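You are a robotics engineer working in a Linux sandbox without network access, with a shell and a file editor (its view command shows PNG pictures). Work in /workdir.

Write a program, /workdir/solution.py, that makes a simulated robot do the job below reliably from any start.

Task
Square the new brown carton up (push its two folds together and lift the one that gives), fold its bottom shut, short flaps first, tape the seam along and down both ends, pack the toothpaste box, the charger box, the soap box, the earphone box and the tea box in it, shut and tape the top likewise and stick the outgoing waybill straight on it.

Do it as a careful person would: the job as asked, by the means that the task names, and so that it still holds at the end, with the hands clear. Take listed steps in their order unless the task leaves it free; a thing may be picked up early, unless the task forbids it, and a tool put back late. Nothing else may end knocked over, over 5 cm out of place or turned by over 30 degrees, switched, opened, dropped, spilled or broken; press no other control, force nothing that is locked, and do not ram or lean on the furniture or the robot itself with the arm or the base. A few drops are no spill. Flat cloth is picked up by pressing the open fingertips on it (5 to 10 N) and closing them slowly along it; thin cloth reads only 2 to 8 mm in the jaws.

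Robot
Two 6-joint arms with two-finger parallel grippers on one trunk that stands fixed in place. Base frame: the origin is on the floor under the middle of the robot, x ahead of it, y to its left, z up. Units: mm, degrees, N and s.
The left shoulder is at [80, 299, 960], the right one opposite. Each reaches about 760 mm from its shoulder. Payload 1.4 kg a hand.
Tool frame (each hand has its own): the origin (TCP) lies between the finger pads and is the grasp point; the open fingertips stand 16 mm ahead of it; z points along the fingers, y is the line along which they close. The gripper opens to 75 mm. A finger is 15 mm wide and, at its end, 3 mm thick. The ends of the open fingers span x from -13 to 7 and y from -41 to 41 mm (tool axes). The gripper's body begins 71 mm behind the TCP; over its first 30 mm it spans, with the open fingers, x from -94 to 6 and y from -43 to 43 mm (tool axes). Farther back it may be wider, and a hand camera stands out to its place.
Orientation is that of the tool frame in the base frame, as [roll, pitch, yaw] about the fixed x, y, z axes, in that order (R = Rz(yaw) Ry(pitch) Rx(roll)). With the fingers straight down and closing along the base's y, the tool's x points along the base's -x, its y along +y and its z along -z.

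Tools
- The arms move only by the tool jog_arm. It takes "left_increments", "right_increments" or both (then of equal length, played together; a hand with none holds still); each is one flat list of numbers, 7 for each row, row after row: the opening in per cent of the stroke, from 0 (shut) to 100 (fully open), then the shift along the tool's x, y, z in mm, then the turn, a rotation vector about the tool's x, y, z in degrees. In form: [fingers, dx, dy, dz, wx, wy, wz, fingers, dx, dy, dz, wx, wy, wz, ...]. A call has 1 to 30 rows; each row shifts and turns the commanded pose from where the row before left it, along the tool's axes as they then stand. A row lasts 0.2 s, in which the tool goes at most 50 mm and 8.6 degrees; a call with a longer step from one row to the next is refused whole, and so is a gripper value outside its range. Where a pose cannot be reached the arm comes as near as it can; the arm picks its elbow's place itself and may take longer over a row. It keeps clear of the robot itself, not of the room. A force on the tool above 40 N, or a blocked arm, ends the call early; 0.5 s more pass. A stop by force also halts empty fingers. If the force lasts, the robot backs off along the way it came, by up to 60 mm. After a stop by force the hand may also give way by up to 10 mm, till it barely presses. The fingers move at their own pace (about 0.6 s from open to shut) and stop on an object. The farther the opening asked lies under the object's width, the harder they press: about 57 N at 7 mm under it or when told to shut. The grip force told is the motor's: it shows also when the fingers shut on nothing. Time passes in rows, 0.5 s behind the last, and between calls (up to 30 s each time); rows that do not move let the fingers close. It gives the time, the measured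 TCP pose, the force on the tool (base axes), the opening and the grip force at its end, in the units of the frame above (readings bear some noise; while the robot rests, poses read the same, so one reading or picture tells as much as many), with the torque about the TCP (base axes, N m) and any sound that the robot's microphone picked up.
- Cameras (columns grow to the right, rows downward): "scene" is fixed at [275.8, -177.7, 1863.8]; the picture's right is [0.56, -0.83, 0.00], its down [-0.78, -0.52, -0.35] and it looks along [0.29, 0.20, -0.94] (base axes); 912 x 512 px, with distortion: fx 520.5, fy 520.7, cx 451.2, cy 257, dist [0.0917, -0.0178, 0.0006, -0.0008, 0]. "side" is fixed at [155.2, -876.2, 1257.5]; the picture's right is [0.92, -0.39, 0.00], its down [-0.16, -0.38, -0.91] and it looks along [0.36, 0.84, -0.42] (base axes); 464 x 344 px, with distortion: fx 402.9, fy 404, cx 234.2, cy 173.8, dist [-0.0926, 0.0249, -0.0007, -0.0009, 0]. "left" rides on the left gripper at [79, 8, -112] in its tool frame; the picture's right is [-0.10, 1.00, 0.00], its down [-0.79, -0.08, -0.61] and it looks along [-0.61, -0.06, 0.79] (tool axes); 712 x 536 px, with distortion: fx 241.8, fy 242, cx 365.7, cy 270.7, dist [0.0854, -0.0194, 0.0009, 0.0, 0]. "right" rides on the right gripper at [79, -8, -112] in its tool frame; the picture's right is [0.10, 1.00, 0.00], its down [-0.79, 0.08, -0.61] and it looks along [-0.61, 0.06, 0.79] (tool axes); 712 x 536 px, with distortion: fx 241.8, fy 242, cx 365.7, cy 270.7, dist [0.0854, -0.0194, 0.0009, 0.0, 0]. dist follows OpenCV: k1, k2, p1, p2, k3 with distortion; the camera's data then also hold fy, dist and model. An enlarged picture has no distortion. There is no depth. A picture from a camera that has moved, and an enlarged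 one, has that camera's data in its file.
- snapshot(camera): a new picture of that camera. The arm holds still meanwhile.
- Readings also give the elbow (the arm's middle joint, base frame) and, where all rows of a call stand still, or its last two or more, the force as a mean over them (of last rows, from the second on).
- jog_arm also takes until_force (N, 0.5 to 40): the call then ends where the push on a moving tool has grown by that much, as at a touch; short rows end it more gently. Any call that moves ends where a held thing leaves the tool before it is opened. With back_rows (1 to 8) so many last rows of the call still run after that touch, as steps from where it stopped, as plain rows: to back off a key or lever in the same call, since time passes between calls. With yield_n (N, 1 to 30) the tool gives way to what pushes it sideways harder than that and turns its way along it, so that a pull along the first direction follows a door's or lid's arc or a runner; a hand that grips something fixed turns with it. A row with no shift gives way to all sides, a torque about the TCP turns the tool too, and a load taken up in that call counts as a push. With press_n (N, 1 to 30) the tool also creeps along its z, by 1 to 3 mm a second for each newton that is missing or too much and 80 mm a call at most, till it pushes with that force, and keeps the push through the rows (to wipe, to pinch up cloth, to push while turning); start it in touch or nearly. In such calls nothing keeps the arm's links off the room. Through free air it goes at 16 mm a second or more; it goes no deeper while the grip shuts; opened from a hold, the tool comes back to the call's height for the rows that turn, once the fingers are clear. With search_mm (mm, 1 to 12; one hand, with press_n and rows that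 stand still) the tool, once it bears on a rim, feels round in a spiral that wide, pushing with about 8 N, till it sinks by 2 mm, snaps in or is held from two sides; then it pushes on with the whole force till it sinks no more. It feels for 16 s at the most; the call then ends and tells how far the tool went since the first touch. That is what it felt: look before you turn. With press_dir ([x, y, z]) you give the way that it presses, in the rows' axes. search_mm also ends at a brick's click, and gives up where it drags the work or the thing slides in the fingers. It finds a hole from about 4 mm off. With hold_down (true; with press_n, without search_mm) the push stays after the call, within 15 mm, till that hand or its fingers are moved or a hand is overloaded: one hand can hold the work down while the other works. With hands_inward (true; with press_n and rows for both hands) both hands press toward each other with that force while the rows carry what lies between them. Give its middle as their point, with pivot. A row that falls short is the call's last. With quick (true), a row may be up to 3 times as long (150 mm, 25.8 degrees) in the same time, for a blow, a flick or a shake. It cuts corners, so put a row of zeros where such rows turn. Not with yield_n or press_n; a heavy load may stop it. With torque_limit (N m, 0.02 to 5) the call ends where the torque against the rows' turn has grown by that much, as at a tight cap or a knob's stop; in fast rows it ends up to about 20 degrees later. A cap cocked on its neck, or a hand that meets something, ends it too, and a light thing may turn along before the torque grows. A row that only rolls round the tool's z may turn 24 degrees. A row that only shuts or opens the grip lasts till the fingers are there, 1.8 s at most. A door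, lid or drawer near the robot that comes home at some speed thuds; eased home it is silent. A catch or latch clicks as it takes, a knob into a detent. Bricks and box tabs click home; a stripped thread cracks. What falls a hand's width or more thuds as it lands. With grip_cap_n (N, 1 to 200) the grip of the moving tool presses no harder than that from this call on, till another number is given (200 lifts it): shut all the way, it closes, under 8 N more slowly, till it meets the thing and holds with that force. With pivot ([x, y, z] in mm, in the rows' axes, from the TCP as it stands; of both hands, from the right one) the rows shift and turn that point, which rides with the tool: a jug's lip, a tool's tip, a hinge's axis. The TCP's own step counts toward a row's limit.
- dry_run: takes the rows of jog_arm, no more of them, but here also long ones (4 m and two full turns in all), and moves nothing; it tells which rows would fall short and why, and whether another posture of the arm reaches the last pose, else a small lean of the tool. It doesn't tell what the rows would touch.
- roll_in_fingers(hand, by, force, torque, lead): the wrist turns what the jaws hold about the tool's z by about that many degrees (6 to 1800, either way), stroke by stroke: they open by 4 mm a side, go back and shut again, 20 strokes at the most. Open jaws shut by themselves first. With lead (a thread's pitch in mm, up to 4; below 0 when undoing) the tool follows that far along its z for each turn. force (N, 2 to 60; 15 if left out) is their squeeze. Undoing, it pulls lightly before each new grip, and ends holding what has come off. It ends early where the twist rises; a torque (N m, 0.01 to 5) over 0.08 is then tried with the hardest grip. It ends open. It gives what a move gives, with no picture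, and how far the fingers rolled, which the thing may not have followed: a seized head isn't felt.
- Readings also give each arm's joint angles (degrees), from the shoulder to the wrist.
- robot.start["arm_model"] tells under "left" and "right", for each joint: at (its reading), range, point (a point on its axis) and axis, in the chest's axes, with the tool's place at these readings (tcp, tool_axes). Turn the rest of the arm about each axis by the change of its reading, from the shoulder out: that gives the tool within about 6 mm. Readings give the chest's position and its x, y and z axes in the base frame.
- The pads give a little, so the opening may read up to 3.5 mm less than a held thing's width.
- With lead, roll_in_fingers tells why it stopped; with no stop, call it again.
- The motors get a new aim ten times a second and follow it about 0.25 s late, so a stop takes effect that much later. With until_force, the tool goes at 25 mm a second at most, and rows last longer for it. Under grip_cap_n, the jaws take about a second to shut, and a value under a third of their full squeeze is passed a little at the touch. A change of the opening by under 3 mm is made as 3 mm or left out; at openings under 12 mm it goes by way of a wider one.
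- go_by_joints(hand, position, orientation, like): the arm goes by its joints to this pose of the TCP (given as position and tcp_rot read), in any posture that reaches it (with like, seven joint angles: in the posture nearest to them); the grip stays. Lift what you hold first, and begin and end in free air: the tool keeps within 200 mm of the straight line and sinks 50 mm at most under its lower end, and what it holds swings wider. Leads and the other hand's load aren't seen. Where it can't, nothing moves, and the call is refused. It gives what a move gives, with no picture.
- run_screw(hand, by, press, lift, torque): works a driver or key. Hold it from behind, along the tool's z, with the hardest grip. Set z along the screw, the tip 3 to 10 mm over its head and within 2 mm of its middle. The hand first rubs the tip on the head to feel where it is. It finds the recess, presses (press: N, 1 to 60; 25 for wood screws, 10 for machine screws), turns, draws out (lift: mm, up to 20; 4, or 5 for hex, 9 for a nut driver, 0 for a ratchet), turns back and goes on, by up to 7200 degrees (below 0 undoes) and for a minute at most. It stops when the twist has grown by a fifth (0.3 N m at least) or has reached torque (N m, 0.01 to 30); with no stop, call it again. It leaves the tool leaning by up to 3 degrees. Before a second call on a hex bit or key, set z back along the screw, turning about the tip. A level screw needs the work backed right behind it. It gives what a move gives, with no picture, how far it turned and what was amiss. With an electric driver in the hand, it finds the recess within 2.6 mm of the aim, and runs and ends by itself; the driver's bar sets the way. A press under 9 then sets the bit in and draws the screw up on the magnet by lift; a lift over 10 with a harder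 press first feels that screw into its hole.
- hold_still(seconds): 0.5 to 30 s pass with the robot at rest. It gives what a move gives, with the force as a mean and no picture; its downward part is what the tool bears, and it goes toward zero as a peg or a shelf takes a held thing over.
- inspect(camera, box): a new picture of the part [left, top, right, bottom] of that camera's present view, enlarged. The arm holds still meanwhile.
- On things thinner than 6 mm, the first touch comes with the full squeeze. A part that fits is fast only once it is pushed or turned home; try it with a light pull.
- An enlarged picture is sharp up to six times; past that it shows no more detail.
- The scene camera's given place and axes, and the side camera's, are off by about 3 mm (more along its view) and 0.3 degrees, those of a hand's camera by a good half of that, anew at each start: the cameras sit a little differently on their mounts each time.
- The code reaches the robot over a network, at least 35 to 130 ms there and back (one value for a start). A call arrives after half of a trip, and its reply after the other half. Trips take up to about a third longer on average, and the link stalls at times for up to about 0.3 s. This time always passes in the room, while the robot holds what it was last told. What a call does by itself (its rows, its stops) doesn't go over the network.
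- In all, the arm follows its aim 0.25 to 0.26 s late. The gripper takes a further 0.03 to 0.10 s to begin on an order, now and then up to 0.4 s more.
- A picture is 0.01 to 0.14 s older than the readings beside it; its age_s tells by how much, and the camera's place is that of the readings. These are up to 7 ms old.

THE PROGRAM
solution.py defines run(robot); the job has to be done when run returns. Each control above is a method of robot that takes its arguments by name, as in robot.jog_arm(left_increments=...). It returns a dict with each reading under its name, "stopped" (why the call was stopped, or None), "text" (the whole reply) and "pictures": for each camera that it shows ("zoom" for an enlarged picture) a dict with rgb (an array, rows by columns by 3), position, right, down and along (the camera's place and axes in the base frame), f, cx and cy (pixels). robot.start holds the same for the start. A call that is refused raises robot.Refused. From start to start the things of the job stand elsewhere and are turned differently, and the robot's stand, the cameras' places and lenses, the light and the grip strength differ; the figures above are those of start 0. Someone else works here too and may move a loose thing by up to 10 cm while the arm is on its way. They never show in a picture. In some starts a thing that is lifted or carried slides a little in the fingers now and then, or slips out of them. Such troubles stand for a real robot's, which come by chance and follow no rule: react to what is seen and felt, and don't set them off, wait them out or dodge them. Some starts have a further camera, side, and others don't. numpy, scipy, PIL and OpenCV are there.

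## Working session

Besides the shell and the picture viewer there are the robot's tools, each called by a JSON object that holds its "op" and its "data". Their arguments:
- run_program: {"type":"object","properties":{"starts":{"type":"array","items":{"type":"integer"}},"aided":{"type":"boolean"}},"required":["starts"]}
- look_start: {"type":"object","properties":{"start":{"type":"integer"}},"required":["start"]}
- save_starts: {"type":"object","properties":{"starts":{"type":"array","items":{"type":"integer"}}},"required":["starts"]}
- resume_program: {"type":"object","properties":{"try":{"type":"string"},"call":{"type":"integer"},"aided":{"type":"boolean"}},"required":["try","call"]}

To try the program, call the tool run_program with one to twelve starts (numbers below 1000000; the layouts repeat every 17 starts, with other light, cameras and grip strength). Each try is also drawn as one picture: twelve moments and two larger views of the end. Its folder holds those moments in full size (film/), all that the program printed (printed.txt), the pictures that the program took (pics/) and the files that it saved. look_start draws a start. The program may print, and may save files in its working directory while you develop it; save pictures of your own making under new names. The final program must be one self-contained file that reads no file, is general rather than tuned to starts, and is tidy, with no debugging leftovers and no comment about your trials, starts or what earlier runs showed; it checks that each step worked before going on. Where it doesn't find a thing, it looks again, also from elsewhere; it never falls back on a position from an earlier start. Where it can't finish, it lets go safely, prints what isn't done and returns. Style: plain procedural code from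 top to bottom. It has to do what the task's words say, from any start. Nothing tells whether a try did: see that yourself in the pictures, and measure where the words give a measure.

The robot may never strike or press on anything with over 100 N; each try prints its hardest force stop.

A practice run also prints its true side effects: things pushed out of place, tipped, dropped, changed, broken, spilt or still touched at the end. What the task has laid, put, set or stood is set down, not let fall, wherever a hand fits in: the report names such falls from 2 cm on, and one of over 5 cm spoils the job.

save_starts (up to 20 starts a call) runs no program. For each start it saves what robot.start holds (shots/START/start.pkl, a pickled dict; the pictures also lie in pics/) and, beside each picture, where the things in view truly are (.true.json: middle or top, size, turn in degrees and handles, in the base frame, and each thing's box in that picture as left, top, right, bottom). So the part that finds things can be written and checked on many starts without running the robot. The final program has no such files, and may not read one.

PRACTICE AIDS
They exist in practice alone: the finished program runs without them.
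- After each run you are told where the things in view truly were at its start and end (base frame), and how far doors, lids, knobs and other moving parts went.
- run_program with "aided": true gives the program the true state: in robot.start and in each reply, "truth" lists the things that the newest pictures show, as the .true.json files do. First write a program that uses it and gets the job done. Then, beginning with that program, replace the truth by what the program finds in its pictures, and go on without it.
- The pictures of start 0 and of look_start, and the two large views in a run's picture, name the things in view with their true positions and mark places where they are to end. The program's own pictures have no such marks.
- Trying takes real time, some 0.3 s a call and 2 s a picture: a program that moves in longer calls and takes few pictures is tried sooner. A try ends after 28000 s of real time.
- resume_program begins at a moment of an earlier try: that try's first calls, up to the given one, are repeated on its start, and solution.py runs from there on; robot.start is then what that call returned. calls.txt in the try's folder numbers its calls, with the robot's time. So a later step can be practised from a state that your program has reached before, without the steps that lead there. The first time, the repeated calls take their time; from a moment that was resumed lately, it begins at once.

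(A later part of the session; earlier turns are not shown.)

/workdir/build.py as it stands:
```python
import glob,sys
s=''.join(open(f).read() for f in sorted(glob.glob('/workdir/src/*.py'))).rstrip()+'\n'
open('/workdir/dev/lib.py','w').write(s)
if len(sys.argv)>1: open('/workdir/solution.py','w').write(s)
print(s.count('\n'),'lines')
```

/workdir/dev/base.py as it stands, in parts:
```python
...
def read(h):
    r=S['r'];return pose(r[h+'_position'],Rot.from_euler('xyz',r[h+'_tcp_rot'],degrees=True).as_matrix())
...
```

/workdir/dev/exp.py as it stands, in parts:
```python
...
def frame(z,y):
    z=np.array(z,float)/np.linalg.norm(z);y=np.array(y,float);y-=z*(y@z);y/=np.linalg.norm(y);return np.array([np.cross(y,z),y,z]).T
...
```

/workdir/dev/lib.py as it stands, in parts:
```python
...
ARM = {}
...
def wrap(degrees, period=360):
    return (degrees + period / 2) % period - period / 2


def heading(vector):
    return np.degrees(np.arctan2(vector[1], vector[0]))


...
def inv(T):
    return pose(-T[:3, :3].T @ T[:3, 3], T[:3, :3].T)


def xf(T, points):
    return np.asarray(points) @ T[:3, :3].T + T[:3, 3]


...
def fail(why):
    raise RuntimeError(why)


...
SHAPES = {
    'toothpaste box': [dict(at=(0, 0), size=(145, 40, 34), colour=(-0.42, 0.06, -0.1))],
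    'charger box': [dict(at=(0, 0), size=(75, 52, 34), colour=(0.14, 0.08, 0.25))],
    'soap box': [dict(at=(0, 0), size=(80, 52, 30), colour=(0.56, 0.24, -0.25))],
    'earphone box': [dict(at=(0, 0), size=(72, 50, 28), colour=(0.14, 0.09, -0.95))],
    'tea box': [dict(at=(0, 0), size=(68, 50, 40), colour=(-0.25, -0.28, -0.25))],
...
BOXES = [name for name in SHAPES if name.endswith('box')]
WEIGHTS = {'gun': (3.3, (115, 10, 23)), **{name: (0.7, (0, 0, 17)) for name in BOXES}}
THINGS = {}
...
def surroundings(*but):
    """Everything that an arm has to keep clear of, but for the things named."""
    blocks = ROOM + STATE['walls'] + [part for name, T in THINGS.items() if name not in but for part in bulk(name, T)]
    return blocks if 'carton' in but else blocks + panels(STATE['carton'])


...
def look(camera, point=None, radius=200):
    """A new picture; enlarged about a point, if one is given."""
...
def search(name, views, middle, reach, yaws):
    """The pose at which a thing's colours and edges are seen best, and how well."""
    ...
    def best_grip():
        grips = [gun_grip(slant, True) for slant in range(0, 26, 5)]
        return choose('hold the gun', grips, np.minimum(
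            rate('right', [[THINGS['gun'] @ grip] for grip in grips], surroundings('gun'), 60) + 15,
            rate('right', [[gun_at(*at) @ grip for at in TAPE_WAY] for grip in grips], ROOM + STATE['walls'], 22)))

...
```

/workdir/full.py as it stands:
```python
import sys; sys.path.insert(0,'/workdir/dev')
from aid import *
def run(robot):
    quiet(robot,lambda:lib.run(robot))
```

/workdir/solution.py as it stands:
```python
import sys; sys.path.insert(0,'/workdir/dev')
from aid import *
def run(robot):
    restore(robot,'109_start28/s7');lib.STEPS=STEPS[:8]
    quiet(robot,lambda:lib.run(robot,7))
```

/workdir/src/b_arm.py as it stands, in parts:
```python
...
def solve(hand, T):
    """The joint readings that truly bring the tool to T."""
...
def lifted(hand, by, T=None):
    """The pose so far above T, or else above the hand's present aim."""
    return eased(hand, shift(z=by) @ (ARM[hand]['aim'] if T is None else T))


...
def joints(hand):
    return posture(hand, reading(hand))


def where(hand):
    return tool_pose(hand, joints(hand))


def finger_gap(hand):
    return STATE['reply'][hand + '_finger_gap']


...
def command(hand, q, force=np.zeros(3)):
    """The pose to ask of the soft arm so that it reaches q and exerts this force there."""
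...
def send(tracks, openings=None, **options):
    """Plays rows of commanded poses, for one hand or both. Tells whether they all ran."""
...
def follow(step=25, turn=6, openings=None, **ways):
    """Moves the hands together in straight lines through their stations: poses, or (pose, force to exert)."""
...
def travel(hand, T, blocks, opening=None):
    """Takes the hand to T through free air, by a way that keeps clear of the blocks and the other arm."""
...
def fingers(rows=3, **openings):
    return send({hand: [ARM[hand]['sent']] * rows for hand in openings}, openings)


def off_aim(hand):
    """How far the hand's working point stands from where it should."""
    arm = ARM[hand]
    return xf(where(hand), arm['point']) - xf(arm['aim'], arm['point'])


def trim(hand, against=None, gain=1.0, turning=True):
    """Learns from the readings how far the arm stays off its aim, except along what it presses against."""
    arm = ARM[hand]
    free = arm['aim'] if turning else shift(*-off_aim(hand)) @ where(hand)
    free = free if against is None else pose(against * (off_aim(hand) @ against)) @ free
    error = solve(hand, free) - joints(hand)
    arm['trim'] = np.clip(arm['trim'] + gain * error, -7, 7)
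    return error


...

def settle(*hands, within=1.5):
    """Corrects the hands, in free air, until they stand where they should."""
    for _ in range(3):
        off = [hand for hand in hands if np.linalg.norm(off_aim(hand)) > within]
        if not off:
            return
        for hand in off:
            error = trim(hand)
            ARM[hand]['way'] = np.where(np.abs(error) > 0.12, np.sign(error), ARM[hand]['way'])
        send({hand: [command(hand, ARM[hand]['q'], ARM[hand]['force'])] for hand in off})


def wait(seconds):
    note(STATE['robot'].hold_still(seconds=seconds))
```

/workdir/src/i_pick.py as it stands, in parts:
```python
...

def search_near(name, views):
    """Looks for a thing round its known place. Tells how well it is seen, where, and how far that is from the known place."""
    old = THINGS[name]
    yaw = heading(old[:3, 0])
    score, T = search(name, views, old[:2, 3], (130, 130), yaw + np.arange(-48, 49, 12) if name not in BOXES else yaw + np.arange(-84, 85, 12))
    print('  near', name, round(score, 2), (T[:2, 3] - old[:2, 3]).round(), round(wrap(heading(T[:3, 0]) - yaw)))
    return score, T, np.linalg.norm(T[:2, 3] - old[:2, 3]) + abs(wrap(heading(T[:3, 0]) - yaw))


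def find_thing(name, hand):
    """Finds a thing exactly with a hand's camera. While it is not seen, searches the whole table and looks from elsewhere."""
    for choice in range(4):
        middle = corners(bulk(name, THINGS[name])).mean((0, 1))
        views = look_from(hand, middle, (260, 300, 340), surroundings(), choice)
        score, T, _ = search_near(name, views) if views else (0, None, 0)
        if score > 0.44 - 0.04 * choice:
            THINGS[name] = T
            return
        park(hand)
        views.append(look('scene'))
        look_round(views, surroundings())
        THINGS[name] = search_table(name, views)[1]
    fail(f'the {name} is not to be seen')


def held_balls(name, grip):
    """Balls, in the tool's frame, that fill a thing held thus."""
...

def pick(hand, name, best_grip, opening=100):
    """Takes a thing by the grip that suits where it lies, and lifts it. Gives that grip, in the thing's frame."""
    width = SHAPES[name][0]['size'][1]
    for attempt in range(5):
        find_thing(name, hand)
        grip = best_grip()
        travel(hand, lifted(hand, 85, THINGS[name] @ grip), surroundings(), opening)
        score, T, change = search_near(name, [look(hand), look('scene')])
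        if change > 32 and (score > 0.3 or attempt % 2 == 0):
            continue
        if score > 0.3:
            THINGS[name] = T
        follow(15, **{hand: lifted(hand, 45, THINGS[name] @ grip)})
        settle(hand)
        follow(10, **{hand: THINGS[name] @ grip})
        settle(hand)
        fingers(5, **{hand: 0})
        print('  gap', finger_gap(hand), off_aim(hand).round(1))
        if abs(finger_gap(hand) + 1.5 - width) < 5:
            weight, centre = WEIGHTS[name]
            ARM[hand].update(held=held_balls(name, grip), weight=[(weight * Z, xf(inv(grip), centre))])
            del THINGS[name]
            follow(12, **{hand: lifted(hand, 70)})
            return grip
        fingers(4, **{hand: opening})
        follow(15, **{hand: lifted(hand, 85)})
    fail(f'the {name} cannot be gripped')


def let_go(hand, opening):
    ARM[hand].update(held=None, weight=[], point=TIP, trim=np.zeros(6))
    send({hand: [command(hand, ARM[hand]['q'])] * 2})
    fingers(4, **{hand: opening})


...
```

```bash
cd /workdir && python3 - <<'E'
s=open('src/b_arm.py').read()
old=s[s.index("def settle("):s.index("def wait(")]
new='''def settle(*hands, within=1.5):
    """Corrects the hands, in free air, until they stand where they should. A joint that has to turn back overcomes its friction anew."""
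    for back_gain in (0.3, -0.5, -0.5, -0.5):
        off = [hand for hand in hands if np.linalg.norm(off_aim(hand)) > within]
        if not off:
            return
        for hand in off:
            arm = ARM[hand]
            error = solve(hand, arm['aim']) - joints(hand)
            way = np.where(np.abs(error) > 0.12, np.sign(error), arm['way'])
            trim(hand, gain=np.where(way * arm['way'] < 0, back_gain, 1))
            arm['way'] = way
        send({hand: [command(hand, ARM[hand]['q'], ARM[hand]['force'])] for hand in off})


'''
s=s.replace(old,new)
s=s.replace("""    error = solve(hand, free) - joints(hand)
    arm['trim'] = np.clip(arm['trim'] + gain * error, -7, 7)
    return error
""","""    arm['trim'] = np.clip(arm['trim'] + gain * (solve(hand, free) - joints(hand)), -7, 7)
""")
open('src/b_arm.py','w').write(s)

s=open('src/i_pick.py').read()
old=s[s.index("def search_near("):s.index("def find_thing(")]
new='''def change(A, B):
    return np.linalg.norm(B[:2, 3] - A[:2, 3]) + abs(wrap(heading(B[:3, 0]) - heading(A[:3, 0])))


def search_near(name, views):
    """Looks for a thing round its known place. Tells how well it is seen, and where."""
    old = THINGS[name]
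    yaw = heading(old[:3, 0])
    score, T = search(name, views, old[:2, 3], (130, 130), yaw + (np.arange(-84, 85, 12) if name in BOXES else np.arange(-48, 49, 12)))
    print('  near', name, round(score, 2), (T[:2, 3] - old[:2, 3]).round(), round(wrap(heading(T[:3, 0]) - yaw)))
    return score, T


'''
s=s.replace(old,new)
s=s.replace("score, T, _ = search_near(name, views) if views else (0, None, 0)","score, T = search_near(name, views) if views else (0, None)")
old=s[s.index("def pick("):s.index("def let_go(")]
new='''def reach_round(hand, name, grip, wary):
    """Lowers the open fingers round a thing. Tells whether they got there; when wary, also whether it is still seen in its place."""
    follow(15, **{hand: lifted(hand, 48, THINGS[name] @ grip)})
    settle(hand)
    score, T = search_near(name, [look(hand), look('scene')])
    if change(THINGS[name], T) < 15 and score > 0.3:
        THINGS[name] = T
    elif wary:
        return False
    for height in (20, 0):
        follow(8, **{hand: lifted(hand, height, THINGS[name] @ grip)})
        if off_aim(hand)[2] > 8:
            return False
    settle(hand)
    search_near(name, [look(hand)])
    return True


def pick(hand, name, best_grip, opening=100):
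    """Takes a thing by the grip that suits where it lies, and lifts it. Gives that grip, in the thing's frame."""
    for attempt in range(6):
        before = THINGS[name]
        find_thing(name, hand)
        wary = attempt == 0 or change(before, THINGS[name]) > 15
        grip = best_grip()
        travel(hand, lifted(hand, 85, THINGS[name] @ grip), surroundings(), opening)
        if reach_round(hand, name, grip, wary):
            fingers(5, **{hand: 0})
            print('  gap', finger_gap(hand), off_aim(hand).round(1))
            if abs(finger_gap(hand) + 1.5 - SHAPES[name][0]['size'][1]) < 5:
                weight, centre = WEIGHTS[name]
                ARM[hand].update(held=held_balls(name, grip), weight=[(weight * Z, xf(inv(grip), centre))])
                del THINGS[name]
                follow(12, **{hand: lifted(hand, 70)})
                return grip
            fingers(4, **{hand: opening})
        print('again pick')
        follow(15, **{hand: lifted(hand, 85, THINGS[name] @ grip)})
    fail(f'the {name} cannot be gripped')


'''
s=s.replace(old,new)
open('src/i_pick.py','w').write(s)
E
grep -n "search_near\|= trim(" src/*.py; cat src/l_label.py; python3 build.py; cp full.py solution.py
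```

```text
src/i_pick.py:9:def search_near(name, views):
src/i_pick.py:23:        score, T = search_near(name, views) if views else (0, None)
src/i_pick.py:49:    score, T = search_near(name, [look(hand), look('scene')])
src/i_pick.py:59:    search_near(name, [look(hand)])


# ---------------------------------------------------------------- the waybill
# Its frame lies in its middle: x points from the end that overhangs the feeder to the other one.

PINCH = np.array([-33.0, 0, 0])
FREE_LENGTH = 80.0
LAYING_DIP = 35


def label_site():
    return np.array([max(410, STATE['front'] + 125), 40, 60])


def label_place():
    """On the far long flap, beside the seam, as the card shows."""
    return STATE['carton']['pose'] @ shift(0, -38, LID)


def label_grip(skew, flip):
    return placed(PINCH, rot(Z, skew) @ axes(X, flip * Z), TIP)


def raised(T, dip, up, ahead=0, roll=0):
    """The label with its pinched end raised and shifted from T, and its free end dipping."""
    return T @ placed(PINCH + [ahead, 0, up], rot(X, roll) @ rot(Y, dip), PINCH)


def see_label(view, T, leeway):
    """Shifts and turns the label's pose until it fits the white patch that is seen there; None if none does."""
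    def sheet(values):
        return pose(T[:3, 3] + values[:3], rot(Z, values[3]) @ T[:3, :3])

    red, blue, light = tint(view)
    scale = view['lens'][0, 0] / np.linalg.norm(view_pose(view)[:3, 3] - T[:3, 3])
    white = (np.hypot(red - 0.14, blue - 0.08) < 0.11) & (light > -0.3)
    size = int(4 * scale) + 1
    for patch in patches(grow(grow(grow(white, size), -2 * size), size), 700 * scale ** 2)[:3]:
        hull = cv2.fillConvexPoly(np.zeros(white.shape, 'u1'), cv2.convexHull(cv2.findNonZero(patch.astype('u1'))), 1) > 0
        border = np.argwhere(patch & ~grow(hull, -2))[:, ::-1]
        seen = [(view, sight_lines(view, np.random.default_rng(0).permutation(border)[:200]))]
        values, gaps = fit(lambda p: ray_gaps(seen, [(sheet(p)[:3, 3], sheet(p)[:3, :3], np.array([47, 30, 0]))]), np.zeros(4), leeway, (15, 5, 1.5))
        print('  label', values.round(1), round(np.mean(np.abs(gaps) < 2), 2))
        if np.mean(np.abs(gaps) < 2) > 0.6:
            return sheet(values)
    return None


def take_label():
    """Pinches the overhanging end and peels the label off the feeder. Gives the grip, in the label's frame."""
    options = [(skew, flip, dip, roll) for skew in range(-15, 46, 15) for flip in (1, -1) for dip in range(15, 66, 5) for roll in range(-20, 21, 10)]
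    laying = rate('right', [[raised(label_place(), LAYING_DIP, up) @ label_grip(*o[:2]) for up in (8, 70)] for o in options], surroundings(), 10)
    cost = np.array([abs(skew) / 6 + dip / 10 + abs(roll) / 4 for skew, _, dip, roll in options])
    for _ in range(4):
        find_thing('feeder', 'right')
        T = THINGS['feeder'] @ shift(-36, 0, 75)
        taking = rate('right', [[raised(T, dip, *at, roll) @ label_grip(skew, flip) for at in ((35, -35), (5, -30), (5, 0), (55, 5))]
                                for skew, flip, dip, roll in options], surroundings('feeder'), 35)
        skew, flip, dip, roll = choose('pinch the label', options, np.minimum(np.minimum(taking, laying), 12) + 12 - cost)
        grip = label_grip(skew, flip)
        travel('right', raised(T, dip, 35, -35, roll) @ grip, surroundings(), 45)
        settle('right')
        T = see_label(look('right', T[:3, 3], 90), T, [15, 15, 10, 5])
        if T is None:
            continue
        for at in ((5, -30), (5, 0)):
            follow(8, right=raised(T, dip, *at, roll) @ grip)
            settle('right')
        fingers(5, right=0)
        relax('right')
        follow(6, right=[raised(T, dip, *at, roll) @ grip for at in ((25, -2), (55, 5))] + [lifted('right', 50, raised(T, dip, 55, 5, roll) @ grip)])
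        ARM['right']['held'] = np.array([(*xf(inv(grip), [x, y, 0]), 16) for x in (-15, 10, 35) for y in (-15, 15)])
        aim = hang_label(grip)
        if aim is not None:
            return grip, aim
        ARM['right']['held'] = None
    fail('the waybill does not come off the feeder')


def hang_label(grip):
    """Brings the label over its place and turns it straight. Gives that place as the arm has to aim at it, or None if no label is seen."""
    aim = label_place()
    hanging = raised(aim, LAYING_DIP + 8, 75, 18)
    travel('right', raised(aim, LAYING_DIP, 75, 18) @ grip, surroundings())
    if carton_moved():
        return hang_label(grip)
    for attempt in range(3):
        settle('right')
        T = see_label(look('scene', hanging[:3, 3], 130), hanging, [15, 15, 5, 8])
        if T is None:
            return aim if attempt else None
        if np.linalg.norm((T - hanging)[:2, 3]) < 4 and abs(wrap(heading(T[:3, 0]) - heading(hanging[:3, 0]))) < 1:
            break
        aim = blend(aim, hanging @ inv(T) @ aim, 0.8)
        follow(6, 2, right=raised(aim, LAYING_DIP, 75, 18) @ grip)
    return aim


def stick_label():
    """Lays the label down from its free end, pins it with the left hand, draws the right fingers out and wipes it on."""
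    grip, aim = take_label()
    P, low = label_place(), raised(aim, LAYING_DIP, 8) @ grip
    along, holding = P[:3, 0], pose(-58 * P[:3, 0] - 8 * Z) @ low
    turns = [lean(heading(-along) + aside, tilt, spin) for aside in range(0, 121, 10) for tilt in range(10, 46, 5) for spin in (-90, 90)]
    scores = [rate('left', [[placed(xf(P, [x, y, up]), turn, TIP) for x in (45, end) for y in (-24, 24) for up in (0, 30)] for turn in turns],
                   surroundings('carton'), 0, None, as_obstacle('right', posture('right', T), 10)) for end, T in ((4, low), (-48, holding))]
    turn = choose('press on the label', turns, overall(*scores) + 20 * np.abs([P[:3, 1] @ turn[:, 0] for turn in turns]))

    def left(x, y, up, force=np.zeros(3)):
        return placed(xf(P, [x, y, up]), turn, TIP), force

    ARM['right']['held'] = None
    for up in (50, 36, 22, 10):
        follow(5, right=raised(aim, LAYING_DIP, up, FREE_LENGTH - 1 - np.sqrt(FREE_LENGTH ** 2 - up ** 2)) @ grip)
        settle('right', within=2.5 if up > 20 else 8)
    travel('left', left(38, 0, 30)[0], surroundings(), 0)
    settle('left')
    for x in (38, 22, 6):
        follow(8, left=[ARM['left']['aim'], lifted('left', 8), left(x, 0, 8), left(x, 0, 0), left(x, 0, 0, -10 * Z)])
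    relax('right')
    follow(4, openings={'right': 16}, right=[shift(z=4) @ low] * 4 + [pose(8 * Z - 35 * along) @ low, shift(z=18) @ holding])
    follow(8, openings={'right': 0}, right=[shift(z=18) @ holding] * 3 + [holding, (holding, -14 * Z)])
    for y in (0, -12, 12, -24, 24):
        follow(12, left=[ARM['left']['aim'], lifted('left', 12), left(43, y, 12), left(43, y, 0), left(43, y, 0, -6 * Z)], right=(holding, -14 * Z))
        for x in np.linspace(43, -48, 4)[1:]:
            follow(8, left=left(x, y, 0, -4.5 * along - 6 * Z), right=(holding, 5 * along - 14 * Z))
            trim('left', Z, 0.6, turning=False)
        relax('left')
    follow(12, left=[ARM['left']['aim'], lifted('left', 50)], right=[holding, lifted('right', 50, holding)])
    withdraw()
    T = see_label(look('scene', label_place()[:3, 3], 130), label_place(), [15, 15, 1, 8])
    report('labelled')
    if T is None or abs(wrap(heading(T[:3, 0]) - seam_heading(STATE['carton']))) > 5:
        fail('the waybill is not seen lying straight on the carton')
2092 lines
```

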